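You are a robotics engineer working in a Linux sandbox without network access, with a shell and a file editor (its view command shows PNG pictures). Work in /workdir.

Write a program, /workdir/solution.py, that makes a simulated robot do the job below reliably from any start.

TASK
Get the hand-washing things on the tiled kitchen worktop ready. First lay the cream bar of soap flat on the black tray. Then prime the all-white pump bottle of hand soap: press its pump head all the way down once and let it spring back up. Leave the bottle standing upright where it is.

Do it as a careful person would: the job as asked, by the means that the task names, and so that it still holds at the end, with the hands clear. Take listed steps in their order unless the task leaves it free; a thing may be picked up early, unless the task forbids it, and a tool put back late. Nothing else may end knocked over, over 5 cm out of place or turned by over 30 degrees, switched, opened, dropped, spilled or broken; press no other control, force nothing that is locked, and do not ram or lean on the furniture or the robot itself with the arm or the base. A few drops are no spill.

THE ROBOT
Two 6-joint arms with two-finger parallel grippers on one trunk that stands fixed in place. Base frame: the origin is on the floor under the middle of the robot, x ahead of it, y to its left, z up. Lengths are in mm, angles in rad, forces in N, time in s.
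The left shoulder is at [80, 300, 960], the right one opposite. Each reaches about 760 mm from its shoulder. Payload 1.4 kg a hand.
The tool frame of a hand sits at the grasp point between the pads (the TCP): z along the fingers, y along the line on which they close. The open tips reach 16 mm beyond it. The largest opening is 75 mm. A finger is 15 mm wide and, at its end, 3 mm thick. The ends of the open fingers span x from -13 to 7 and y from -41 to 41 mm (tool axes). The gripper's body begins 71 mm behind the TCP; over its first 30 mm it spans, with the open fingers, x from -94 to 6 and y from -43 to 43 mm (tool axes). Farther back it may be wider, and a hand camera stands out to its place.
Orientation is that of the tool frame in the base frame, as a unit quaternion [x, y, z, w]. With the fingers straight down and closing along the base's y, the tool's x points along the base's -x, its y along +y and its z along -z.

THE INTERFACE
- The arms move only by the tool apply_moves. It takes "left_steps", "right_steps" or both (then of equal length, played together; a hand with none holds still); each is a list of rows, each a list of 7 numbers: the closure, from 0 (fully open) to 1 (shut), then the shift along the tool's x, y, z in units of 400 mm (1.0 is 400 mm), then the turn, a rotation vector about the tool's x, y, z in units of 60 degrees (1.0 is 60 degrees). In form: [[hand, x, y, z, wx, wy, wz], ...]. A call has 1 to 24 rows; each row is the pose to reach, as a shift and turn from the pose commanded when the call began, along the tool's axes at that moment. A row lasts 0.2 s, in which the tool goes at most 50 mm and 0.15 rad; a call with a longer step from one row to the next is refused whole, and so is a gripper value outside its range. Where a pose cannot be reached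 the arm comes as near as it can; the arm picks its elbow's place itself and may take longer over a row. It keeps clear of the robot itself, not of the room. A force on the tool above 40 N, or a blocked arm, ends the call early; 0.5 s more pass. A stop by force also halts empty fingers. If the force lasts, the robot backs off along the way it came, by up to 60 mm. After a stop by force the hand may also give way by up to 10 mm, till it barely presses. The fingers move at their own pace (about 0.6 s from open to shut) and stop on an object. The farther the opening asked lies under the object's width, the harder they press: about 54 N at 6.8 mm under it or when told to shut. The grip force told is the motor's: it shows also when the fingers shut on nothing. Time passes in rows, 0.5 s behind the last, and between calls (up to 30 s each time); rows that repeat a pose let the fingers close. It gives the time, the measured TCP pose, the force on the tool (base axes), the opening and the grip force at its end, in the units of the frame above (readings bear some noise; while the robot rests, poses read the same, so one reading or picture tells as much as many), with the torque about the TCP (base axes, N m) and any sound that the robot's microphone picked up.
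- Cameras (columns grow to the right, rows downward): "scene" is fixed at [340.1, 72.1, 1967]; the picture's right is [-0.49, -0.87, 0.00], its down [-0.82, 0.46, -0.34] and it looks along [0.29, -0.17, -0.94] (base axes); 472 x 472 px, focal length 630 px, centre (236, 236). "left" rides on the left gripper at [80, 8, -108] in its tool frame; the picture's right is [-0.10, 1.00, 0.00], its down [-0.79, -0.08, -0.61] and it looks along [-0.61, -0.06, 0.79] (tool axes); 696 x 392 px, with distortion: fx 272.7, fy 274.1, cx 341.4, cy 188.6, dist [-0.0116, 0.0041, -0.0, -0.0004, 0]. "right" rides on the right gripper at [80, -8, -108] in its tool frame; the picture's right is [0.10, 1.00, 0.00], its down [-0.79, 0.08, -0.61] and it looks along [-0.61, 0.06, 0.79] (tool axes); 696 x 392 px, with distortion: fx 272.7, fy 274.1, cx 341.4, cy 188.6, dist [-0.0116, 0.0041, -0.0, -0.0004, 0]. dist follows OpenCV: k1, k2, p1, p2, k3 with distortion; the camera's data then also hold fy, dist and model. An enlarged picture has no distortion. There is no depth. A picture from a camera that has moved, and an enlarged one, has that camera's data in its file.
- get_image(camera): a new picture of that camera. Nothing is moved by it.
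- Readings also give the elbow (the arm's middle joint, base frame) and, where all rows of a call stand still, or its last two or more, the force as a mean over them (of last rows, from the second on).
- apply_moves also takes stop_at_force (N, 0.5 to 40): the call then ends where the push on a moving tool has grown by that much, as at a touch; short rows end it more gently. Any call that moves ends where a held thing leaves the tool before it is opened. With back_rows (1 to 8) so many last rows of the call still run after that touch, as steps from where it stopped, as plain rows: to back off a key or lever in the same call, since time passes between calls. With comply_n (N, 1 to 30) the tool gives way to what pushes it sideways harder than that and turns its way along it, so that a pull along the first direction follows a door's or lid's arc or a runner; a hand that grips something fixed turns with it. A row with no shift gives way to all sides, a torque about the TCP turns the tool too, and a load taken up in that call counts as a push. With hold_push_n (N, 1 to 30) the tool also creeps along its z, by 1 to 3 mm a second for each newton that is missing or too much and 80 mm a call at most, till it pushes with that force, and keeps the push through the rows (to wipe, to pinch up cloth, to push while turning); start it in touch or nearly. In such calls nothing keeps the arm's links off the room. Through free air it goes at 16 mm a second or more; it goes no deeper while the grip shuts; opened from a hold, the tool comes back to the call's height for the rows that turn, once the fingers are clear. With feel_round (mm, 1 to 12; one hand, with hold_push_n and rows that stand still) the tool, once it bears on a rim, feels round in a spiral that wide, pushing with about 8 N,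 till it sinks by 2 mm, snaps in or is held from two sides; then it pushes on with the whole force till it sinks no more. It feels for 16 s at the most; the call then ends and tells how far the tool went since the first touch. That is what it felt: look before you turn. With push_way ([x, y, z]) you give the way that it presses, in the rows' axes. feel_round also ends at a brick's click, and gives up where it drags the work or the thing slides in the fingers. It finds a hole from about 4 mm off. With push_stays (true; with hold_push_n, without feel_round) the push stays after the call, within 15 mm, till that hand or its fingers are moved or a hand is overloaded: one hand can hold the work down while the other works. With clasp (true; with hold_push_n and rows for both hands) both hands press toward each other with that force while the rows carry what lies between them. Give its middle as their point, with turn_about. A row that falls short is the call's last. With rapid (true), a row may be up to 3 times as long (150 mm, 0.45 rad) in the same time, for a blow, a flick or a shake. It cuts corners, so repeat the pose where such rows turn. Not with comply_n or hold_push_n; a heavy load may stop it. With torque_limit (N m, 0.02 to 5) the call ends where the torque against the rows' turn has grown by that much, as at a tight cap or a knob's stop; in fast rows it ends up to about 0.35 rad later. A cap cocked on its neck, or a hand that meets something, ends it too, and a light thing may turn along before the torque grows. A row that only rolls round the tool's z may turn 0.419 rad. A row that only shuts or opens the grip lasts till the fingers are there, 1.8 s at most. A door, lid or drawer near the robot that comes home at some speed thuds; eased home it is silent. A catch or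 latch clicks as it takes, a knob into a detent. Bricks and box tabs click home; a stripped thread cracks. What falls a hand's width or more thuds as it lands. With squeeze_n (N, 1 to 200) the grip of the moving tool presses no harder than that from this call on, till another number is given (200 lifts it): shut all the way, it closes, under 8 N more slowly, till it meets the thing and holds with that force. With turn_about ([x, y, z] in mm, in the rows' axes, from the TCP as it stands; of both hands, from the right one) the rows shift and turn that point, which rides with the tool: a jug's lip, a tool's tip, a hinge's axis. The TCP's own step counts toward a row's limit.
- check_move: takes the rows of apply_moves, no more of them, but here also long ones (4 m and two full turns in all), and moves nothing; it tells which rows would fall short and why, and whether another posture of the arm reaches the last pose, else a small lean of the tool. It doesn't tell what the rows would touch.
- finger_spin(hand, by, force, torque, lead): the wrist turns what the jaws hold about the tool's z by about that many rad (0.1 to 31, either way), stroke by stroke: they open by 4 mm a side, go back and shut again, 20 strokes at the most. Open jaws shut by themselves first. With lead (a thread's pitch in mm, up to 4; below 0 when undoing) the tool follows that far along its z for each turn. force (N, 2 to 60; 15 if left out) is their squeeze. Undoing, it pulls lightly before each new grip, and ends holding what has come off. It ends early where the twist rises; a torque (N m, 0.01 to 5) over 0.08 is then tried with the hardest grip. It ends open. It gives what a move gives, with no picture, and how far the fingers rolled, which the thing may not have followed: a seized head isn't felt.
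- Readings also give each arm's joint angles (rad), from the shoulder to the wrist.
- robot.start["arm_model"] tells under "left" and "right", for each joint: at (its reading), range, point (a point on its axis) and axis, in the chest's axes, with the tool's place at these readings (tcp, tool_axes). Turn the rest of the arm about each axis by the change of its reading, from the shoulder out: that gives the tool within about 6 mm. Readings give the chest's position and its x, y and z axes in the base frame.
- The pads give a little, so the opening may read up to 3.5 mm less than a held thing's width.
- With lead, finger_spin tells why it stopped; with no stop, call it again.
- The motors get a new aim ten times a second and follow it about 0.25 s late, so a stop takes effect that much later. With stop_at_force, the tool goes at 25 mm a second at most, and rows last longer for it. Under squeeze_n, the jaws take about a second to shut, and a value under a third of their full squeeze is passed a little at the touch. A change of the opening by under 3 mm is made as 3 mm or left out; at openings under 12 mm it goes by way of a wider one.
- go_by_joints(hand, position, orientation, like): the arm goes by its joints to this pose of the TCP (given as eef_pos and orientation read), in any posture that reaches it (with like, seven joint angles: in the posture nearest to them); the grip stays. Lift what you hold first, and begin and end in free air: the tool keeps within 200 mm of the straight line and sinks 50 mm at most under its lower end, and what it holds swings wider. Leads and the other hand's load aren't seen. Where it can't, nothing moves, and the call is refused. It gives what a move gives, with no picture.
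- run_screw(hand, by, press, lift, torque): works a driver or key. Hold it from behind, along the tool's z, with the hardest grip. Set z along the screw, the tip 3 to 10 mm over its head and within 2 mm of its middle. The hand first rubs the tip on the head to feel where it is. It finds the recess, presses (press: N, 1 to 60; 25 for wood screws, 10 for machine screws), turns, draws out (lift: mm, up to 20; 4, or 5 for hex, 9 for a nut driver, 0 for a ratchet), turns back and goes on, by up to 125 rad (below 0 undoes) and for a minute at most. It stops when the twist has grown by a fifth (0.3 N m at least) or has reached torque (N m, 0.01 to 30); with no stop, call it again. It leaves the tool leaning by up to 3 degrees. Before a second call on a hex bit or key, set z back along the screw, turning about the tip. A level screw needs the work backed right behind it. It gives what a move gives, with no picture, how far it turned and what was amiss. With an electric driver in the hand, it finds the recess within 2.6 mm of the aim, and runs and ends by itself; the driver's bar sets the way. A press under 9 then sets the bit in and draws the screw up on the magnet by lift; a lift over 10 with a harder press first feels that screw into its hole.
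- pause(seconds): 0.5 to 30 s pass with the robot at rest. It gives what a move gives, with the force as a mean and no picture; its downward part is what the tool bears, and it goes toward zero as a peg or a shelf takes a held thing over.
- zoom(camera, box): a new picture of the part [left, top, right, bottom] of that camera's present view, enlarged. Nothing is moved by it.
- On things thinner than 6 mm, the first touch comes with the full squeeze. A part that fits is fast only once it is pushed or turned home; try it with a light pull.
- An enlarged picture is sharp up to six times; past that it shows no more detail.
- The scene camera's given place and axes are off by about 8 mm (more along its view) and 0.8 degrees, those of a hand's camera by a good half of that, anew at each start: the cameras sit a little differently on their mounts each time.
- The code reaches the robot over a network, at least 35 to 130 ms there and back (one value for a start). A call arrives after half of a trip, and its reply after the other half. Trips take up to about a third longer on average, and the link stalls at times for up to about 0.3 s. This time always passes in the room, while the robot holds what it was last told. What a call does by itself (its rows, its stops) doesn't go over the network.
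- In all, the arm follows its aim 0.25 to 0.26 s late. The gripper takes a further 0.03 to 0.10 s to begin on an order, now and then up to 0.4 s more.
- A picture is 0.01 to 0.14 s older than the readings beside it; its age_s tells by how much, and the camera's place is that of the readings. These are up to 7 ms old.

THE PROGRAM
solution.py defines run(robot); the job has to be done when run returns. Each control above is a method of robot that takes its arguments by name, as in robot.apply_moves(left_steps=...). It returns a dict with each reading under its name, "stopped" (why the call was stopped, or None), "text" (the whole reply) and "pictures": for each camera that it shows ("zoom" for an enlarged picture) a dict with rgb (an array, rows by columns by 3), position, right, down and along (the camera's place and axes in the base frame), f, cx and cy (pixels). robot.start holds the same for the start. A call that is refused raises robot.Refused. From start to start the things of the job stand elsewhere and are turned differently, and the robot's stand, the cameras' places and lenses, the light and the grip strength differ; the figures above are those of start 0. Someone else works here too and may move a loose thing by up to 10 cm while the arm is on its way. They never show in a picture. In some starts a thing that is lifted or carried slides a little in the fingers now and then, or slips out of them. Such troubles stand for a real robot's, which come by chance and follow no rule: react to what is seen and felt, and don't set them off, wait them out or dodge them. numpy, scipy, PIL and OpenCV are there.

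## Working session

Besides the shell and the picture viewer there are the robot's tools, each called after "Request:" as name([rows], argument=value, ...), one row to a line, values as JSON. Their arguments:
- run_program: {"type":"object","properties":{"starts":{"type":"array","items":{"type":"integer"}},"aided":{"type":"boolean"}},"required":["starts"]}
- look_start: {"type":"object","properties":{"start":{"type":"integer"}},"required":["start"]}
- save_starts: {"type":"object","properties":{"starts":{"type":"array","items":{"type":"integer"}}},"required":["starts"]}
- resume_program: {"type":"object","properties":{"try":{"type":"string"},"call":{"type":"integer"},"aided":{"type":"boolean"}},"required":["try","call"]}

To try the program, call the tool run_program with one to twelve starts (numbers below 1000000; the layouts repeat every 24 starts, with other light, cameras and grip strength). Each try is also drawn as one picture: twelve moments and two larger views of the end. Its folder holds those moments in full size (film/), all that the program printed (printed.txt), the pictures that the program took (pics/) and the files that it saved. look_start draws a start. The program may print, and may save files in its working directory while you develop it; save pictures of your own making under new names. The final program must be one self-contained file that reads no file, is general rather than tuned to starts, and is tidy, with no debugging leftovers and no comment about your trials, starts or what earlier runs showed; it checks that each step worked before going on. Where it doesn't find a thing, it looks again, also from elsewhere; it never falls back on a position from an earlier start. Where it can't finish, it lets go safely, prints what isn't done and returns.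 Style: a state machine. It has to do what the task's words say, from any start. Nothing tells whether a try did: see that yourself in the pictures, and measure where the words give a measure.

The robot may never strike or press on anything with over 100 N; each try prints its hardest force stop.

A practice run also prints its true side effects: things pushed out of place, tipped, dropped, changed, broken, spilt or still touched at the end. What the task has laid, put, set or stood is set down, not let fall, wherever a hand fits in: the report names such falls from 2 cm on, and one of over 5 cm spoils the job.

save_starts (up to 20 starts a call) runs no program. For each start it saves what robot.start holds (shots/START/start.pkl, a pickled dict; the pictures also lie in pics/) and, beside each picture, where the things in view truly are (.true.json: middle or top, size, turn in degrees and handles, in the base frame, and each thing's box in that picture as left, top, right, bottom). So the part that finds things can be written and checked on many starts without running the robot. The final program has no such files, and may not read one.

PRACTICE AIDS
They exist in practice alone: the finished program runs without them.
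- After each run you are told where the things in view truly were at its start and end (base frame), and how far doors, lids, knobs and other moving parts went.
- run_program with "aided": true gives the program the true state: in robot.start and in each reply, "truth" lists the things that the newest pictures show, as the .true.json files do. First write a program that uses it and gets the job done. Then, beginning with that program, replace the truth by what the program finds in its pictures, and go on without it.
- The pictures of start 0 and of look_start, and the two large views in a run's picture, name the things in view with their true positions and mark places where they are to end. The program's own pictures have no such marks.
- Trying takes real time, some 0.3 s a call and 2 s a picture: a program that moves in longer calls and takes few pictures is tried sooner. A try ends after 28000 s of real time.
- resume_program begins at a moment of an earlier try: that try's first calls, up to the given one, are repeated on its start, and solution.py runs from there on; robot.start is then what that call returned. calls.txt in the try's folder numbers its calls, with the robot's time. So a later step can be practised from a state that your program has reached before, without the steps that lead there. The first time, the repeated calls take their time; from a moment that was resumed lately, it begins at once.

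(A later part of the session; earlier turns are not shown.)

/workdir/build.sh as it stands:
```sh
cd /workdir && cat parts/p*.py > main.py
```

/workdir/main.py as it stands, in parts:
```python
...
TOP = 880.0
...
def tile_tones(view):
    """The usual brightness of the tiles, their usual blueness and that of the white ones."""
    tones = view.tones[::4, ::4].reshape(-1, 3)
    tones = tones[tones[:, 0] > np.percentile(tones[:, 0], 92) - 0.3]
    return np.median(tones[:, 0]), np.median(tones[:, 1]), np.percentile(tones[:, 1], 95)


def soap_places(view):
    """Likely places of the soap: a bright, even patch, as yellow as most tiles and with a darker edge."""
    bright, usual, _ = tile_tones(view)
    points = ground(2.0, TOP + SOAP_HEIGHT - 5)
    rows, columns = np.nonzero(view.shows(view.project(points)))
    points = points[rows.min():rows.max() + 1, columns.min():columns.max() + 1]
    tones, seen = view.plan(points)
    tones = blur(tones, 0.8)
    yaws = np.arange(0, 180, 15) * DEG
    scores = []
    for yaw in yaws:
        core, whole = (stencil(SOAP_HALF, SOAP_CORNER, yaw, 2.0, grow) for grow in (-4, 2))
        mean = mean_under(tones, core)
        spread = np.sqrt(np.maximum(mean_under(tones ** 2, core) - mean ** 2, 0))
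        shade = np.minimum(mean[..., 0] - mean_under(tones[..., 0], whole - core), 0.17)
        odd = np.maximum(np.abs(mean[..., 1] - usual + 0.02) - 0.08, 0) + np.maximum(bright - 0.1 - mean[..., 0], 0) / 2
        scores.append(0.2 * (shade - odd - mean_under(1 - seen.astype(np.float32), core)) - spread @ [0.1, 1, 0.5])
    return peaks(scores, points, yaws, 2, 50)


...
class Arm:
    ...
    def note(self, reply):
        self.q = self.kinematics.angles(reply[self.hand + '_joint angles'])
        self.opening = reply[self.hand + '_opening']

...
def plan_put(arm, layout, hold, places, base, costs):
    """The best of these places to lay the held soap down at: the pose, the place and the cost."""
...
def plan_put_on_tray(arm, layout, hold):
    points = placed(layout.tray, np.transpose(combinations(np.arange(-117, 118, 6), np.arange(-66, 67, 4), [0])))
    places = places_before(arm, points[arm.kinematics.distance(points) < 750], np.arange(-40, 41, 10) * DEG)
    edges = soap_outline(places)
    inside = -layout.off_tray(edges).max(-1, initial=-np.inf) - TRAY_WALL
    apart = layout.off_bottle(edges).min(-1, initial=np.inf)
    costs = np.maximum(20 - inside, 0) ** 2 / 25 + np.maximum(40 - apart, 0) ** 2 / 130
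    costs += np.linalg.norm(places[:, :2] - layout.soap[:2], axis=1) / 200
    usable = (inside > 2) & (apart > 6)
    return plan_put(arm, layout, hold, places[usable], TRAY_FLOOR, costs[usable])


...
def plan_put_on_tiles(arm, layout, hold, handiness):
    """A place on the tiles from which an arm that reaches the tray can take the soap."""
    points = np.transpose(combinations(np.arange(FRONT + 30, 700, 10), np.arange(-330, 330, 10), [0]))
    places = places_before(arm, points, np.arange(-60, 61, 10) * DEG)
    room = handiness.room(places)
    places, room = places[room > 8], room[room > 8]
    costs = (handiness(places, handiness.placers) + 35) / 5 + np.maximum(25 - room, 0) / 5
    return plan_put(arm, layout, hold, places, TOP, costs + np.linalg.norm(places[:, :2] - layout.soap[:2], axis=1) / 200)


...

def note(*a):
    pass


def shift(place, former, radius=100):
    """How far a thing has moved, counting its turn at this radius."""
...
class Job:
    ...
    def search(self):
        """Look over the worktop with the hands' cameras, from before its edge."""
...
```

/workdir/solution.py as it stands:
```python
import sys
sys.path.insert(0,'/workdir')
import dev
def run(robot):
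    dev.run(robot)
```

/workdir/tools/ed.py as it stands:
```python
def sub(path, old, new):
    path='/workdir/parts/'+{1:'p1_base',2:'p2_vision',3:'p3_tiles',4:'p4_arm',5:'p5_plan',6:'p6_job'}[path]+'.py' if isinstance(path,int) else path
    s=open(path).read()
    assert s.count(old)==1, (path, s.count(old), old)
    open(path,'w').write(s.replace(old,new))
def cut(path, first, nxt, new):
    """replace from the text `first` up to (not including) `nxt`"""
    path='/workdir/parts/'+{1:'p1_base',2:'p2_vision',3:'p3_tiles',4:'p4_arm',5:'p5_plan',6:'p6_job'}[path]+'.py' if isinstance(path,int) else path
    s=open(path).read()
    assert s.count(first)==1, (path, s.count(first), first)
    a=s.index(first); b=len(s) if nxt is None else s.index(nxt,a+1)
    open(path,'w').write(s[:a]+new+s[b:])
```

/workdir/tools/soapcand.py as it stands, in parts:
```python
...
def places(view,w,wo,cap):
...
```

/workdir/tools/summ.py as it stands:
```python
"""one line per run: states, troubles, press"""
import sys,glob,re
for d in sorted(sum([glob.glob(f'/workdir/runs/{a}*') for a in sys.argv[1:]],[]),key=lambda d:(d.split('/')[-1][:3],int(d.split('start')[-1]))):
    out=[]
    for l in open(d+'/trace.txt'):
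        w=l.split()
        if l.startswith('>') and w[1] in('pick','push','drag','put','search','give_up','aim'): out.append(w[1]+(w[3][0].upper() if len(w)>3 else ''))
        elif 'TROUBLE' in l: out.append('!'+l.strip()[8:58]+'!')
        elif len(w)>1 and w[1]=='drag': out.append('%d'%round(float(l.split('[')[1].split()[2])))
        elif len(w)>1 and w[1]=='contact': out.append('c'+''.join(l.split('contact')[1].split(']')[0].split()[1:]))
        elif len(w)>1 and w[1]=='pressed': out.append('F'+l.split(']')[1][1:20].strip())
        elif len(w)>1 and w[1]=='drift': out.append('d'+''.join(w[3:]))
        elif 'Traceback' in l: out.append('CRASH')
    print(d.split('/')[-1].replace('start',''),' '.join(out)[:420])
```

Request:
run_program(starts=[9,14,8,6,12,13,20,23], aided=true)

```text
start 9: the program ran to its end; ended at 259 s after 187 calls; force stops 0; side effects: none; picture: runs/045_start9/film.png
truly, at the start (base frame, mm): bar of soap middle [769.0, -13.0, 892.0], turned -118.0 degrees; hand soap pump middle [645.0, -206.0, 1050.0], slid to -0.0 (shut 0.0, open 13.0); left burner knob middle [507.0, -430.0, 780.0], turned to 0.0 degrees (shut 0.0, open 150.0); rear burner knob middle [507.0, -430.0, 700.0], turned to 0.0 degrees (shut 0.0, open 150.0); lacquer tray middle [644.0, -248.0, 889.0], turned 88.0 degrees; hand soap bottle middle [645.0, -198.0, 957.0], turned -1.0 degrees; chopstick drawer middle [702.0, -61.0, 767.0], slid to 0.0 (shut 0.0, open 400.0); right sink cupboard door middle [523.0, 448.0, 505.0], turned to 0.0 degrees (shut 0.0, open 100.0); fish grill drawer middle [602.0, -655.0, 704.0], slid to 0.0 (shut 0.0, open 320.0)
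truly, at the end (base frame, mm): bar of soap middle [619.0, -291.0, 897.0], turned -169.0 degrees; tea tray top [644.0, -248.0, 885.0], turned 89.0 degrees; hand soap pump middle [645.0, -206.0, 1050.0], slid to -0.0 (shut 0.0, open 13.0); left burner knob middle [507.0, -430.0, 780.0], turned to 0.0 degrees (shut 0.0, open 150.0); lacquer tray middle [644.0, -248.0, 889.0], turned 89.0 degrees; hand soap bottle middle [645.0, -198.0, 957.0], turned -1.0 degrees; rear burner knob middle [507.0, -430.0, 700.0], turned to 0.0 degrees (shut 0.0, open 150.0)
truly, parts that move: hand soap pump slides from 0 (shut) to 13 (open) mm: -0 at the start, -0 to 2.3 on the way, -0 at the end; left burner knob turns from 0 (shut) to 150 (open) degrees: 0 at the start, 0 to 0 on the way, 0 at the end; rear burner knob turns from 0 (shut) to 150 (open) degrees: 0 at the start, 0 to 0 on the way, 0 at the end; chopstick drawer slides from 0 (shut) to 400 (open) mm: 0 at the start, 0 to 0 on the way, 0 at the end; right sink cupboard door turns from 0 (shut) to 100 (open) degrees: 0 at the start, 0 to 0 on the way, 0 at the end; fish grill drawer slides from 0 (shut) to 320 (open) mm: 0 at the start, 0 to 0 on the way, 0 at the end
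drag: the finger has slipped off the soap

start 14: the program ran to its end; ended at 202 s after 129 calls; force stops 0; side effects: none; picture: runs/045_start14/film.png
truly, at the start (base frame, mm): bar of soap middle [765.0, 109.0, 892.0], turned -111.0 degrees; tea tray top [699.0, -100.0, 885.0], turned -10.0 degrees; hand soap pump middle [740.0, -107.0, 1050.0], slid to -0.0 (shut 0.0, open 13.0); left burner knob middle [507.0, -430.0, 780.0], turned to 0.0 degrees (shut 0.0, open 150.0); rear burner knob middle [507.0, -430.0, 700.0], turned to -0.0 degrees (shut 0.0, open 150.0); lacquer tray middle [699.0, -100.0, 889.0], turned -10.0 degrees; chopstick drawer middle [702.0, -61.0, 767.0], slid to 0.0 (shut 0.0, open 400.0); hand soap bottle middle [748.0, -108.0, 957.0], turned -100.0 degrees; right sink cupboard door middle [523.0, 448.0, 505.0], turned to 0.0 degrees (shut 0.0, open 100.0); fish grill drawer middle [602.0, -655.0, 704.0], slid to 0.0 (shut 0.0, open 320.0)
truly, at the end (base frame, mm): bar of soap middle [639.0, -40.0, 897.0], turned 176.0 degrees; tea tray top [699.0, -100.0, 885.0], turned -10.0 degrees; hand soap pump middle [740.0, -107.0, 1050.0], slid to -0.0 (shut 0.0, open 13.0); left burner knob middle [507.0, -430.0, 780.0], turned to 0.0 degrees (shut 0.0, open 150.0); rear burner knob middle [507.0, -430.0, 700.0], turned to -0.0 degrees (shut 0.0, open 150.0); lacquer tray middle [699.0, -100.0, 889.0], turned -10.0 degrees
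truly, parts that move: hand soap pump slides from 0 (shut) to 13 (open) mm: -0 at the start, -0 to 2.3 on the way, -0 at the end; left burner knob turns from 0 (shut) to 150 (open) degrees: 0 at the start, 0 to 0 on the way, 0 at the end; rear burner knob turns from 0 (shut) to 150 (open) degrees: -0 at the start, -0 to -0 on the way, -0 at the end; chopstick drawer slides from 0 (shut) to 400 (open) mm: 0 at the start, 0 to 0 on the way, 0 at the end; right sink cupboard door turns from 0 (shut) to 100 (open) degrees: 0 at the start, 0 to 0 on the way, 0 at the end; fish grill drawer slides from 0 (shut) to 320 (open) mm: 0 at the start, 0 to 0 on the way, 0 at the end

start 8: the program ran to its end; ended at 213 s after 135 calls; force stops 0; side effects: none; picture: runs/045_start8/film.png
truly, at the start (base frame, mm): bar of soap middle [769.0, 171.0, 892.0], turned -94.0 degrees; tea tray top [623.0, -199.0, 886.0], turned -55.0 degrees; hand soap pump middle [648.0, -233.0, 1051.0], slid to -0.0 (shut 0.0, open 13.0); left burner knob middle [507.0, -430.0, 780.0], turned to -0.0 degrees (shut 0.0, open 150.0); lacquer tray middle [623.0, -199.0, 890.0], turned -55.0 degrees; rear burner knob middle [507.0, -430.0, 700.0], turned to 0.0 degrees (shut 0.0, open 150.0); hand soap bottle middle [652.0, -240.0, 957.0], turned -145.0 degrees; chopstick drawer middle [702.0, -61.0, 767.0], slid to 0.0 (shut 0.0, open 400.0); right sink cupboard door middle [523.0, 448.0, 505.0], turned to 0.0 degrees (shut 0.0, open 100.0); fish grill drawer middle [602.0, -655.0, 704.0], slid to 0.0 (shut 0.0, open 320.0)
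truly, at the end (base frame, mm): bar of soap middle [537.0, -159.0, 898.0], turned -47.0 degrees; tea tray top [623.0, -199.0, 886.0], turned -55.0 degrees; hand soap pump middle [648.0, -233.0, 1051.0], slid to -0.0 (shut 0.0, open 13.0); left burner knob middle [507.0, -430.0, 780.0], turned to -0.0 degrees (shut 0.0, open 150.0); hand soap bottle middle [652.0, -240.0, 958.0], turned -145.0 degrees; lacquer tray middle [623.0, -199.0, 890.0], turned -55.0 degrees; rear burner knob middle [507.0, -430.0, 700.0], turned to 0.0 degrees (shut 0.0, open 150.0)
truly, parts that move: hand soap pump slides from 0 (shut) to 13 (open) mm: -0 at the start, -0 to 1.7 on the way, -0 at the end; left burner knob turns from 0 (shut) to 150 (open) degrees: -0 at the start, -0 to -0 on the way, -0 at the end; rear burner knob turns from 0 (shut) to 150 (open) degrees: 0 at the start, 0 to 0 on the way, 0 at the end; chopstick drawer slides from 0 (shut) to 400 (open) mm: 0 at the start, 0 to 0 on the way, 0 at the end; right sink cupboard door turns from 0 (shut) to 100 (open) degrees: 0 at the start, 0 to 0 on the way, 0 at the end; fish grill drawer slides from 0 (shut) to 320 (open) mm: 0 at the start, 0 to 0 on the way, 0 at the end

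start 6: the program ran to its end; ended at 281 s after 181 calls; force stops 0; side effects: none; picture: runs/045_start6/film.png
truly, at the start (base frame, mm): bar of soap middle [663.0, 4.0, 892.0], turned -63.0 degrees; tea tray top [630.0, -183.0, 886.0], turned 175.0 degrees; hand soap pump middle [589.0, -179.0, 1051.0], slid to -0.0 (shut 0.0, open 13.0); left burner knob middle [507.0, -430.0, 780.0], turned to 0.0 degrees (shut 0.0, open 150.0); hand soap bottle middle [580.0, -178.0, 958.0], turned 85.0 degrees; rear burner knob middle [507.0, -430.0, 700.0], turned to -0.0 degrees (shut 0.0, open 150.0); lacquer tray middle [630.0, -183.0, 890.0], turned 175.0 degrees; chopstick drawer middle [702.0, -61.0, 767.0], slid to 0.0 (shut 0.0, open 400.0); right sink cupboard door middle [523.0, 448.0, 505.0], turned to 0.0 degrees (shut 0.0, open 100.0); fish grill drawer middle [602.0, -655.0, 704.0], slid to 0.0 (shut 0.0, open 320.0)
truly, at the end (base frame, mm): bar of soap middle [707.0, -221.0, 897.0], turned 46.0 degrees; tea tray top [630.0, -183.0, 886.0], turned 175.0 degrees; hand soap pump middle [589.0, -179.0, 1051.0], slid to -0.0 (shut 0.0, open 13.0); left burner knob middle [507.0, -430.0, 780.0], turned to 0.0 degrees (shut 0.0, open 150.0); hand soap bottle middle [580.0, -178.0, 958.0], turned 85.0 degrees; lacquer tray middle [630.0, -183.0, 890.0], turned 175.0 degrees; rear burner knob middle [507.0, -430.0, 700.0], turned to -0.0 degrees (shut 0.0, open 150.0)
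truly, parts that move: hand soap pump slides from 0 (shut) to 13 (open) mm: -0 at the start, -0 to 2 on the way, -0 at the end; left burner knob turns from 0 (shut) to 150 (open) degrees: 0 at the start, 0 to 0 on the way, 0 at the end; rear burner knob turns from 0 (shut) to 150 (open) degrees: -0 at the start, -0 to -0 on the way, -0 at the end; chopstick drawer slides from 0 (shut) to 400 (open) mm: 0 at the start, 0 to 0 on the way, 0 at the end; right sink cupboard door turns from 0 (shut) to 100 (open) degrees: 0 at the start, 0 to 0 on the way, 0 at the end; fish grill drawer slides from 0 (shut) to 320 (open) mm: 0 at the start, 0 to 0 on the way, 0 at the end
pick: the soap has been moved

start 12: the program ran to its end; ended at 180 s after 126 calls; force stops 0; side effects: none; picture: runs/045_start12/film.png
truly, at the start (base frame, mm): bar of soap middle [632.0, 170.0, 892.0], turned 79.0 degrees; hand soap pump middle [668.0, -139.0, 1050.0], slid to -0.0 (shut 0.0, open 13.0); left burner knob middle [507.0, -430.0, 780.0], turned to -0.0 degrees (shut 0.0, open 150.0); rear burner knob middle [507.0, -430.0, 700.0], turned to -0.0 degrees (shut 0.0, open 150.0); lacquer tray middle [685.0, -177.0, 889.0], turned 114.0 degrees; hand soap bottle middle [665.0, -131.0, 957.0], turned 24.0 degrees; chopstick drawer middle [702.0, -61.0, 767.0], slid to 0.0 (shut 0.0, open 400.0); right sink cupboard door middle [523.0, 448.0, 505.0], turned to 0.0 degrees (shut 0.0, open 100.0); fish grill drawer middle [602.0, -655.0, 704.0], slid to 0.0 (shut 0.0, open 320.0)
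truly, at the end (base frame, mm): bar of soap middle [675.0, -227.0, 897.0], turned 28.0 degrees; tea tray top [685.0, -177.0, 885.0], turned 114.0 degrees; hand soap pump middle [669.0, -139.0, 1050.0], slid to -0.0 (shut 0.0, open 13.0); left burner knob middle [507.0, -430.0, 780.0], turned to -0.0 degrees (shut 0.0, open 150.0); rear burner knob middle [507.0, -430.0, 700.0], turned to -0.0 degrees (shut 0.0, open 150.0); hand soap bottle middle [665.0, -131.0, 957.0], turned 24.0 degrees; lacquer tray middle [685.0, -177.0, 889.0], turned 114.0 degrees
truly, parts that move: hand soap pump slides from 0 (shut) to 13 (open) mm: -0 at the start, -0 to 1.3 on the way, -0 at the end; left burner knob turns from 0 (shut) to 150 (open) degrees: -0 at the start, -0 to -0 on the way, -0 at the end; rear burner knob turns from 0 (shut) to 150 (open) degrees: -0 at the start, -0 to -0 on the way, -0 at the end; chopstick drawer slides from 0 (shut) to 400 (open) mm: 0 at the start, 0 to 0 on the way, 0 at the end; right sink cupboard door turns from 0 (shut) to 100 (open) degrees: 0 at the start, 0 to 0 on the way, 0 at the end; fish grill drawer slides from 0 (shut) to 320 (open) mm: 0 at the start, 0 to 0 on the way, 0 at the end

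start 13: the program ran to its end; ended at 176 s after 122 calls; force stops 0; side effects: none; picture: runs/045_start13/film.png
truly, at the start (base frame, mm): bar of soap middle [658.0, 71.0, 892.0], turned 37.0 degrees; tea tray top [687.0, -121.0, 885.0], turned -180.0 degrees; hand soap pump middle [645.0, -121.0, 1050.0], slid to -0.0 (shut 0.0, open 13.0); left burner knob middle [507.0, -430.0, 780.0], turned to 0.0 degrees (shut 0.0, open 150.0); rear burner knob middle [507.0, -430.0, 700.0], turned to 0.0 degrees (shut 0.0, open 150.0); hand soap bottle middle [637.0, -121.0, 957.0], turned 90.0 degrees; lacquer tray middle [687.0, -121.0, 889.0], turned -180.0 degrees; chopstick drawer middle [702.0, -61.0, 767.0], slid to 0.0 (shut 0.0, open 400.0); right sink cupboard door middle [523.0, 448.0, 505.0], turned to 0.0 degrees (shut 0.0, open 100.0); fish grill drawer middle [602.0, -655.0, 704.0], slid to 0.0 (shut 0.0, open 320.0)
truly, at the end (base frame, mm): bar of soap middle [593.0, -67.0, 897.0], turned 3.0 degrees; tea tray top [687.0, -121.0, 885.0], turned -180.0 degrees; hand soap pump middle [645.0, -121.0, 1050.0], slid to -0.0 (shut 0.0, open 13.0); left burner knob middle [507.0, -430.0, 780.0], turned to 0.0 degrees (shut 0.0, open 150.0); rear burner knob middle [507.0, -430.0, 700.0], turned to 0.0 degrees (shut 0.0, open 150.0); hand soap bottle middle [637.0, -121.0, 957.0], turned 90.0 degrees; lacquer tray middle [687.0, -121.0, 889.0], turned -180.0 degrees
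truly, parts that move: hand soap pump slides from 0 (shut) to 13 (open) mm: -0 at the start, -0 to 2.1 on the way, -0 at the end; left burner knob turns from 0 (shut) to 150 (open) degrees: 0 at the start, 0 to 0 on the way, 0 at the end; rear burner knob turns from 0 (shut) to 150 (open) degrees: 0 at the start, 0 to 0 on the way, 0 at the end; chopstick drawer slides from 0 (shut) to 400 (open) mm: 0 at the start, 0 to 0 on the way, 0 at the end; right sink cupboard door turns from 0 (shut) to 100 (open) degrees: 0 at the start, 0 to 0 on the way, 0 at the end; fish grill drawer slides from 0 (shut) to 320 (open) mm: 0 at the start, 0 to 0 on the way, 0 at the end

start 20: the program ran to its end; ended at 167 s after 110 calls; force stops 0; side effects: none; picture: runs/045_start20/film.png
truly, at the start (base frame, mm): bar of soap middle [691.0, 161.0, 892.0], turned 72.0 degrees; tea tray top [709.0, -28.0, 885.0], turned 12.0 degrees; hand soap pump middle [750.0, -19.0, 1050.0], slid to -0.0 (shut 0.0, open 13.0); left burner knob middle [507.0, -430.0, 780.0], turned to 0.0 degrees (shut 0.0, open 150.0); rear burner knob middle [507.0, -430.0, 700.0], turned to 0.0 degrees (shut 0.0, open 150.0); chopstick drawer middle [702.0, -61.0, 767.0], slid to 0.0 (shut 0.0, open 400.0); lacquer tray middle [709.0, -28.0, 889.0], turned 12.0 degrees; right sink cupboard door middle [523.0, 448.0, 505.0], turned to 0.0 degrees (shut 0.0, open 100.0)
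truly, at the end (base frame, mm): bar of soap middle [630.0, 4.0, 897.0], turned 13.0 degrees; tea tray top [709.0, -28.0, 885.0], turned 12.0 degrees; hand soap pump middle [750.0, -19.0, 1050.0], slid to -0.0 (shut 0.0, open 13.0); left burner knob middle [507.0, -430.0, 780.0], turned to 0.0 degrees (shut 0.0, open 150.0); rear burner knob middle [507.0, -430.0, 700.0], turned to 0.0 degrees (shut 0.0, open 150.0)
truly, parts that move: hand soap pump slides from 0 (shut) to 13 (open) mm: -0 at the start, -0 to 2 on the way, -0 at the end; left burner knob turns from 0 (shut) to 150 (open) degrees: 0 at the start, 0 to 0 on the way, 0 at the end; rear burner knob turns from 0 (shut) to 150 (open) degrees: 0 at the start, 0 to 0 on the way, 0 at the end; chopstick drawer slides from 0 (shut) to 400 (open) mm: 0 at the start, 0 to 0 on the way, 0 at the end; right sink cupboard door turns from 0 (shut) to 100 (open) degrees: 0 at the start, 0 to 0 on the way, 0 at the end; fish grill drawer slides from 0 (shut) to 320 (open) mm: 0 at the start, 0 to 0 on the way, 0 at the end

start 23: the program ran to its end; ended at 176 s after 119 calls; force stops 0; side effects: none; picture: runs/045_start23/film.png
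truly, at the start (base frame, mm): bar of soap middle [635.0, 108.0, 892.0], turned -119.0 degrees; tea tray top [670.0, -145.0, 886.0], turned 8.0 degrees; hand soap pump middle [712.0, -139.0, 1051.0], slid to -0.0 (shut 0.0, open 13.0); left burner knob middle [507.0, -430.0, 780.0], turned to 0.0 degrees (shut 0.0, open 150.0); rear burner knob middle [507.0, -430.0, 700.0], turned to -0.0 degrees (shut 0.0, open 150.0); lacquer tray middle [670.0, -145.0, 890.0], turned 8.0 degrees; hand soap bottle middle [720.0, -138.0, 957.0], turned -82.0 degrees; chopstick drawer middle [702.0, -61.0, 767.0], slid to 0.0 (shut 0.0, open 400.0); right sink cupboard door middle [523.0, 448.0, 505.0], turned to 0.0 degrees (shut 0.0, open 100.0); fish grill drawer middle [602.0, -655.0, 704.0], slid to 0.0 (shut 0.0, open 320.0)
truly, at the end (base frame, mm): bar of soap middle [622.0, -100.0, 898.0], turned -172.0 degrees; tea tray top [670.0, -145.0, 886.0], turned 8.0 degrees; hand soap pump middle [712.0, -139.0, 1051.0], slid to -0.0 (shut 0.0, open 13.0); left burner knob middle [507.0, -430.0, 780.0], turned to 0.0 degrees (shut 0.0, open 150.0); rear burner knob middle [507.0, -430.0, 700.0], turned to -0.0 degrees (shut 0.0, open 150.0); lacquer tray middle [670.0, -145.0, 890.0], turned 8.0 degrees; hand soap bottle middle [720.0, -138.0, 957.0], turned -82.0 degrees
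truly, parts that move: hand soap pump slides from 0 (shut) to 13 (open) mm: -0 at the start, -0 to 0.9 on the way, -0 at the end; left burner knob turns from 0 (shut) to 150 (open) degrees: 0 at the start, 0 to 0 on the way, 0 at the end; rear burner knob turns from 0 (shut) to 150 (open) degrees: -0 at the start, -0 to -0 on the way, -0 at the end; chopstick drawer slides from 0 (shut) to 400 (open) mm: 0 at the start, 0 to 0 on the way, 0 at the end; right sink cupboard door turns from 0 (shut) to 100 (open) degrees: 0 at the start, 0 to 0 on the way, 0 at the end; fish grill drawer slides from 0 (shut) to 320 (open) mm: 0 at the start, 0 to 0 on the way, 0 at the end
```

```bash
cd /workdir && python3 tools/summ.py 045
```

```text
045_6 dragL 1 2 1 1 0 -1 pickL putL pickR !the soap has been moved! pickR putR aim c0.7,-12.8 F25.0 None d-0.5,-0.0]
045_8 dragL 0 0 -2 0 -1 -1 0 -1 dragL 1 0 1 1 pickL putL aim c0.7,-16.7 F24.57 None d0.7,0.4]
045_9 dragR -1 -1 -2 -9 -10 -12 !the finger has slipped off the soap! dragR -1 -2 -1 -1 -2 -1 -3 -2 pickR putR aim c-2.2,-16.9 F23.96 None d0.2,-1.3]
045_12 dragL 3 3 3 4 4 4 4 4 pickR putR aim c0.4,-15.0 F25.0 None d0.3,0.2]
045_13 dragL 0 1 1 1 0 0 pickR putR aim c-0.6,-15.9 F23.68 None d0.5,-1.4]
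045_14 dragL 0 -1 -1 -1 -1 -1 -1 0 dragL 0 1 2 2 pickR putR aim c1.8,-9.6 F21.02 None d0.6,3.6]
045_20 dragL 2 3 3 3 2 2 2 pickR putR aim c-0.3,3.6 F17.79 None d0.4,0.2]
045_23 dragR -2 -1 -1 -1 -1 pickR putR aim c-0.1,-11.0 F22.41 None d0.1,0.5]
```

```bash
cd /workdir && for r in 031_start2 033_start0 034_start6 035_start0; do echo "=== $r"; sed -n '/^def exp/,/^def run/p' runs/$r/solution.py | cut -c1-200 | head -32; done 2>/dev/null | head -90
```

```text
=== 031_start2
def exp(robot):
    J=Job(robot); J.prepare(); J.survey(); J.calibrate(); J.aim()
    arm,(pose,head)=J.arm,J.goal; K=arm.kinematics
    pose=pose+np.r_[8*level(pose[3]),0,0,0]
    def show(tag):
        r=robot.last; f=r.get('right_mean force') or r['right_force']; st=r['stopped']
        arm.picture(); dev.say('M',tag,bool(st),np.round((arm.pose()-pose)*dev.P6,1)[[0,2,4]].tolist(),f,robot.truth['hand soap pump'].get('now'),robot.truth['hand soap bottle'].get('tilt'))
    dev.say('tilt',pose[4]/DEG,'r',K.distance(head))
    arm.move(raised(pose,20),stride=10); arm.move(raised(pose,6),stride=5)
    resting=arm.readings(pose); arm.follow([resting+K.give(resting,-2.5)],8); show('touch')
    touch=arm.pose(); pt=np.array([7,0,0])
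    def go(F,tag):
        F=np.array(F,float); sunk=arm.readings(raised(touch,-np.clip(F-3,0,13))); arm.send(sunk+K.give(sunk,-F,pt)); show(tag)
    for k in range(2):
        go([1.5,1.5,1.5,3.2,5,5,5,5],'up5'); go([7,9,9,9,7,5,5,5,5],'down5'); go([3,3,3,3],'down3')
    go([1.5],'off'); arm.move(raised(arm.pose(),30),stride=10)
def run(robot):
=== 033_start0
def exp(robot):
    J=Job(robot); J.prepare(); J.survey(); J.calibrate(); J.aim(); J.touch(); J.press()
def run(robot):
=== 034_start6
def exp(robot):
    J=Job(robot); J.prepare(); J.survey(); J.calibrate(); J.aim(); J.touch()
    arm=J.arm; K=arm.kinematics; touch=arm.pose(); c=J.pump.contact; h=arm.hand
    lever=abs(K.give(arm.q,1.0,c)[3])*10e3
    dev.say('lever',lever,arm.q/DEG)
    def go(F,tag):
        F=np.array(F,float); sunk=arm.readings(raised(touch,-np.clip((F-2.5)*0.8,0,13))); st=arm.send(sunk+K.give(sunk,-F,c))
        r=robot.last; f=r.get(h+'_mean force') or r[h+'_force']; e=(arm.aim-arm.q)*STIFFNESS/(K.give(arm.q,-1.0,c)*STIFFNESS+1e-9)
        arm.picture(); dev.say('M',tag,F[-1].round(1),bool(st),np.round(e[1:4],1).tolist(),f,np.round((arm.pose()-touch)[2],1),robot.truth['hand soap pump'].get('now'),robot.truth['hand soap bottle'].
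        return st
    top=min(0.135/abs(K.give(arm.q,1.0,c)[3]),16); prev=2.5
    for F in np.linspace(4,top,5):
        if go(np.r_[np.linspace(prev,F,4)[1:],F,F],'up'): return
        prev=F
    if go(np.r_[np.linspace(top,27,7)[1:],27,np.linspace(27,top,7)[1:],top,top],'back'): return
    for F in np.linspace(top,4,3)[1:]:
        if go(np.r_[np.linspace(prev,F,4)[1:],F,F],'down'): return
        prev=F
    go([2,1,1],'off'); arm.move(raised(arm.pose(),30),stride=10)
def run(robot):
=== 035_start0
def exp(robot):
    J=Job(robot); J.prepare(); J.survey(); J.calibrate(); J.aim(); J.touch()
    arm=J.arm; K=arm.kinematics; h=arm.hand
    def stroke(G,tag,**o):
        touch=arm.pose(); c=J.pump.contact; g1=abs(K.give(arm.q,1.0,c)[3]); G=np.array(G,float); F=np.r_[np.maximum(G/g1,2.5)]
        sunk=arm.readings(raised(touch,-np.clip((F-2.5)*0.8,0,13)))
        t0=robot.pause(seconds=0.5)['clock']
        st=arm.send(sunk+K.give(sunk,-F,c),**o); r=robot.last
        dev.say('M',tag,'F %.1f'%F.max(),'t %.2f'%(r['clock']-t0),len(F),(st or '')[11:18],np.round((arm.pose()-touch)*dev.P6,1)[[0,1,2,4]])
        if st:
            arm.note(robot.pause(seconds=1.5)); arm.picture()
            dev.say('M   paused',np.round((arm.pose()-touch)*dev.P6,1)[[0,1,2,4]],robot.truth['hand soap pump'].get('now'),dev.tr(robot,'hand soap bottle'))
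            arm.aim=arm.readings(raised(touch,-17)); arm.move(raised(touch,20),stride=8); dev.say('M   lifted',np.round((arm.pose()-touch)*dev.P6,1)[[0,1,2,4]])
            arm.settle(raised(touch,18),3); J.touch()
    def prof(top,n,up=0.07):
        k=int(np.ceil((top-0.06)/up)); r=np.linspace(0.06,top,k+1)[1:]
        return np.r_[r,[top]*(n-1),np.linspace(top,0.0,24-k-n+1)[1:] if 24-k-n+1>=k+2 else np.linspace(top,0,k+2)[1:]][:24]
    for top,n in (0.42,10),(0.44,10),(0.50,1),(0.53,1),(0.46,10),(0.56,1),(0.50,9),(0.56,7):
        stroke(prof(top,n),f'{top}x{n}')
    arm.move(raised(arm.pose(),20),stride=8)
def run(robot):
```

```bash
cd /workdir && for r in runs/03[1-5]_start*; do echo "== $r: $(cat $r/printed.txt | wc -l) $(cat $r/trace.txt 2>/dev/null | wc -l)"; done | tr '\n' ' '; echo; for r in 033_start22 034_start6 035_start22 035_start14; do echo "== $r"; cat runs/$r/printed.txt | cut -c1-170 | tail -7; grep -h -e '^M' -e STOP runs/$r/trace.txt 2>/dev/null | cut -c1-190 | tail -9; done
```

```text
== runs/031_start2: 10 63 == runs/031_start26: 0 40 == runs/031_start27: 0 36 == runs/031_start3: 0 40 == runs/031_start50: 0 44 == runs/031_start51: 0 42 == runs/031_start74: 10 63 == runs/031_start75: 0 38 == runs/032_start3: 0 51 == runs/033_start0: 0 35 == runs/033_start14: 0 31 == runs/033_start22: 0 28 == runs/033_start3: 0 40 == runs/034_start18: 0 48 == runs/034_start21: 0 52 == runs/034_start6: 0 62 == runs/035_start0: 10 65 == runs/035_start14: 10 63 == runs/035_start22: 11 88 
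== 033_start22
== 034_start6
M up 4.0 False [3.9, 5.1, 3.2] [-1.79, -1.27, 4.06] -1.1 1.8 0
M up 5.7 False [5.9, 5.6, 5.5] [0.4, 0.35, 5.94] -2.7 3.0 0
M up 7.5 False [7.4, 7.1, 6.6] [-3.34, -2.79, 5.6] -6.3 4.8 0
M up 9.2 False [9.0, 8.0, 9.1] [0.39, -0.03, 8.57] -7.8 5.9 0
M up 10.9 False [11.0, 10.2, 9.9] [-1.45, -2.06, 8.58] -9.2 7.7 0
M back 10.9 False [9.6, 8.8, 13.0] [-0.8, -0.4, 8.94] -10.9 8.8 0
M down 7.5 False [6.2, 6.5, 8.8] [-1.79, -0.94, 5.55] -6.9 6.0 0
M down 4.0 False [3.1, 3.6, 5.2] [-0.75, -0.51, 2.0] -2.6 3.4 0
M off 1.0 False [0.3, 1.0, 2.1] [-0.7, -0.1, 0.1] 0.1 1.4 0
== 035_start22
  File "/workdir/dev.py", line 55, in g
    try: r=f(s)
           ~^^^
  File "/workdir/main.py", line 1525, in touch
    raise Trouble('the fingers have missed the pump head')
main.Trouble: the fingers have missed the pump head

M   lifted [ -9.6  -4.9 -22.7  -8.1]
   STOP 81 stopped in row 10 (right hand): the arm was blocked (hand on something outside); the commanded pose is now the
M 0.5x9 F 20.9 t 2.40 23 row 10  [-18.4  -4.5   2.1   2. ]
M   paused [-9.6 -4.6  1.4  2.1] 2.3 [ 798. -188.  958. -163.    4.]
M   lifted [-12.3  -4.    3.4  -4.2]
   STOP 98 stopped in row 10 (right hand): the arm was blocked (hand on something outside); the commanded pose is now the
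M 0.56x7 F 22.5 t 2.50 23 row 10  [-18.8  -4.1   0.8   2.1]
M   paused [-16.8  -5.2   1.1   1.8] 2.5 [ 785. -193.  959. -166.    5.]
M   lifted [-20.4  -2.2  -4.1  -5.7]
== 035_start14
           ~~~~~~~~~~~~^^
Refused: row 1 steps farther than a row can; nothing moved

M 0.42x10 F 21.7 t 5.30 23  [-2.1 -1.1  0.   0. ]
M 0.44x10 F 22.7 t 5.20 23  [-2.1  0.3 -0.8 -0.4]
   STOP 55 stopped in row 9 (right hand): the arm was blocked (hand on something outside); the commanded pose is now the 
M 0.5x1 F 25.9 t 2.30 23 row 9 ( [-1.7  4.5  4.7  3.3]
M   paused [-0.3  3.4 -0.8  2. ] 2.4 [ 748. -109.  957. -100.    0.]
M   lifted [ 0.8  2.6  2.2 -2.3]
```

```bash
cd /workdir && grep -l hold_push runs/*/solution.py | tr '\n' ' '; echo; for r in $(grep -l hold_push runs/*/solution.py | xargs -n1 dirname | awk -F_ '!s[$1]++'); do echo "== $r"; grep -h hold_push $r/solution.py | cut -c1-260; cat $r/printed.txt $r/trace.txt 2>/dev/null | grep -v -e look -e settle -e '^>' -e watch | tail -8 | cut -c1-230; done
```

```text
runs/008_start0/solution.py runs/011_start0/solution.py runs/026_start0/solution.py 
== runs/008_start0
        r=x.shift(h,[0,0,0],hold=9,hold_push_n=22,push_way=(x.pose(h)[1].T@[0,0,-1]).tolist()); x.img(h); say('   pump',truth(x.last,'hand soap pump')['now'],truth(x.last,'hand soap bottle')['tilt'],r[h+'_torque'],r[h+'_joint angles']); say([l for l in r['text
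['clock: 31.8', "right joints allow a turn about the tool's z of: [1.92, -1.92]", 'stops so far: 4', 'stopped in row 10 (right hand): the arm was blocked (hand on something outside); the commanded pose is now the measured one']
move stopped in row 10 (right hand): the arm was blocked (hand on something outside); the commanded pose is now the measured one 34.9 [753.4, -150.0, 1010.2] tilt 101.2 F [1.7, 1.1, -0.5] [-0.48, -0.19, 4.47] op 0.0 []
   pump -0.0 5 [-0.02, -0.05, 0.01] [0.213, 0.958, 0.0, 1.283, -0.866, 1.573, 0.003]
['clock: 34.9', "right joints allow a turn about the tool's z of: [1.92, -1.92]", 'stops so far: 5', 'stopped in row 10 (right hand): the arm was blocked (hand on something outside); the commanded pose is now the measured one']
move stopped in row 10 (right hand): the arm was blocked (hand on something outside); the commanded pose is now the measured one 38.0 [751.7, -149.5, 1009.1] tilt 109.6 F [1.1, 0.6, -0.9] [-2.49, -0.29, 4.48] op 0.0 []
   pump -0.0 4 [0.05, -0.12, -0.03] [0.215, 1.037, 0.0, 1.288, -1.096, 1.569, 0.003]
['clock: 38.0', "right joints allow a turn about the tool's z of: [1.92, -1.92]", 'stops so far: 6', 'stopped in row 10 (right hand): the arm was blocked (hand on something outside); the commanded pose is now the measured one']
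move None 40.7 [755.4, -147.8, 1112.9] tilt 108.0 F [-4.6, -1.9, -2.9]  op 0.0 []
== runs/011_start0
    rep(x.up('T1',robot.apply_moves(right_steps=pressrows(x,h,F,drop=np.minimum(13,np.array(F))),hold_push_n=18,push_way=way,push_stays=True),h))
    rep(x.up('T2',robot.apply_moves(right_steps=[[1,0,0,0,0,0,0]]*15,hold_push_n=18,push_way=way,push_stays=True),h))
T3 stopped in row 15 (right hand): the arm was blocked (hand on something outside); the commanded pose is now the measured one 44.8 [740.7, -149.5, 1033.0] tilt 85.2 F [-12.0, -3.4, 1.1]  op 0.0 []
['stopped in row 15 (right hand): the arm was blocked (hand on something outside); the commanded pose is now the measured one']
   pump 0.0 4
move None 46.8 [735.5, -153.8, 1024.2] tilt 71.0 F [-3.3, -1.1, -1.5] [-7.89, -1.72, -3.57] op 0.0 []
move None 48.5 [751.3, -150.9, 1076.0] tilt 85.5 F [6.8, 0.9, 0.8] [8.24, 2.0, 1.19] op 0.0 []
move None 51.3 [744.4, -153.7, 1042.9] tilt 83.0 F [4.0, 2.0, 1.1] [4.75, 1.61, 0.6] op 0.0 []
move None 52.3 [743.9, -153.0, 1077.9] tilt 81.6 F [7.6, 1.9, 0.2]  op 0.0 []
move None 53.8 [622.9, -179.2, 1081.3] tilt 81.8 F [2.2, 0.8, -0.6]  op 0.0 []
== runs/026_start0
        st=arm.send(aims,hold_push_n=F,push_way=way,**opt); show(f'hold {F} {opt}')
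     pump 1.1 0
   STOP 78 stopped in row 7 (right hand): the arm was blocked (hand on something outside); the commanded pose is now the 
hold 8 {} stopped in row 7 (right hand): the arm was blocked (hand on something outside); the commanded pose is now the measured one 96.2 pose [-1.6  0.9 -0.4  0.2  1.2 -0. ] F [3.3, 0.4, 1.0] ['stopped in row 7 (right hand): the 
     pump 0.3 0
pause None 97.8 pose [-1.8  0.9 -0.7  0.2  1.1 -0. ] F [2.1, 1.1, 0.4] [] {'right_mean force': [3.2, 0.71, 0.55]}
     pump 0.2 0
released None 99.2 pose [-2.5  0.7  2.   0.2 -0.6  0. ] F [-5.1, -1.3, -1.6] [] {}
     pump -0.0 0
```

```bash
cd /workdir && cat > final.py <<'E'
"""main.py without the development notes -> solution.py"""
import re,ast
s=open('/workdir/main.py').read()
s=s.replace("def note(*a):\n    pass\n\n\n","")
s=re.sub(r'(?m)^ +note\(.*\n','',s)
assert not re.search(r'(?<![.\w])note\((?!self)',s)
tree=ast.parse(s)
names={n.id for n in ast.walk(tree) if isinstance(n,ast.Name) and isinstance(n.ctx,ast.Load)}|{n.attr for n in ast.walk(tree) if isinstance(n,ast.Attribute)}
for n in ast.walk(tree):
    if isinstance(n,(ast.FunctionDef,ast.ClassDef)) and n.name not in names and not n.name.startswith('__'): print('unused',n.name)
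    if isinstance(n,ast.FunctionDef):
        load={m.id for m in ast.walk(n) if isinstance(m,ast.Name) and isinstance(m.ctx,ast.Load)}
        for m in ast.walk(n):
            if isinstance(m,ast.Name) and isinstance(m.ctx,ast.Store) and m.id not in load and m.id!='_': print('unused local',n.name,m.id)
for n in tree.body:
    if isinstance(n,ast.Assign) and isinstance(n.targets[0],ast.Name) and n.targets[0].id not in names: print('unused',n.targets[0].id)
print('long lines',[i+1 for i,l in enumerate(s.split('\n')) if len(l)>120],'total',s.count('\n'))
open('/workdir/solution.py','w').write(s)
E
sh build.sh && python3 final.py && python3 -c "import solution"
```

```text
unused local __init__ usual
long lines [1199] total 1762
```

```bash
cd /workdir/tools && python3 - <<'E'
from ed import *
sub(3,"bright, usual, _ = tile_tones(view)\n            self.pattern","bright = tile_tones(view)[0]\n            self.pattern")
sub(5,'''    return plan_put(arm, layout, hold, places, TOP, costs + np.linalg.norm(places[:, :2] - layout.soap[:2], axis=1) / 200)
''','''    costs += np.linalg.norm(places[:, :2] - layout.soap[:2], axis=1) / 200
    return plan_put(arm, layout, hold, places, TOP, costs)
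''')
E
cd .. && sh build.sh && python3 final.py && python3 -c "import solution"
```

```text
long lines [] total 1763
```

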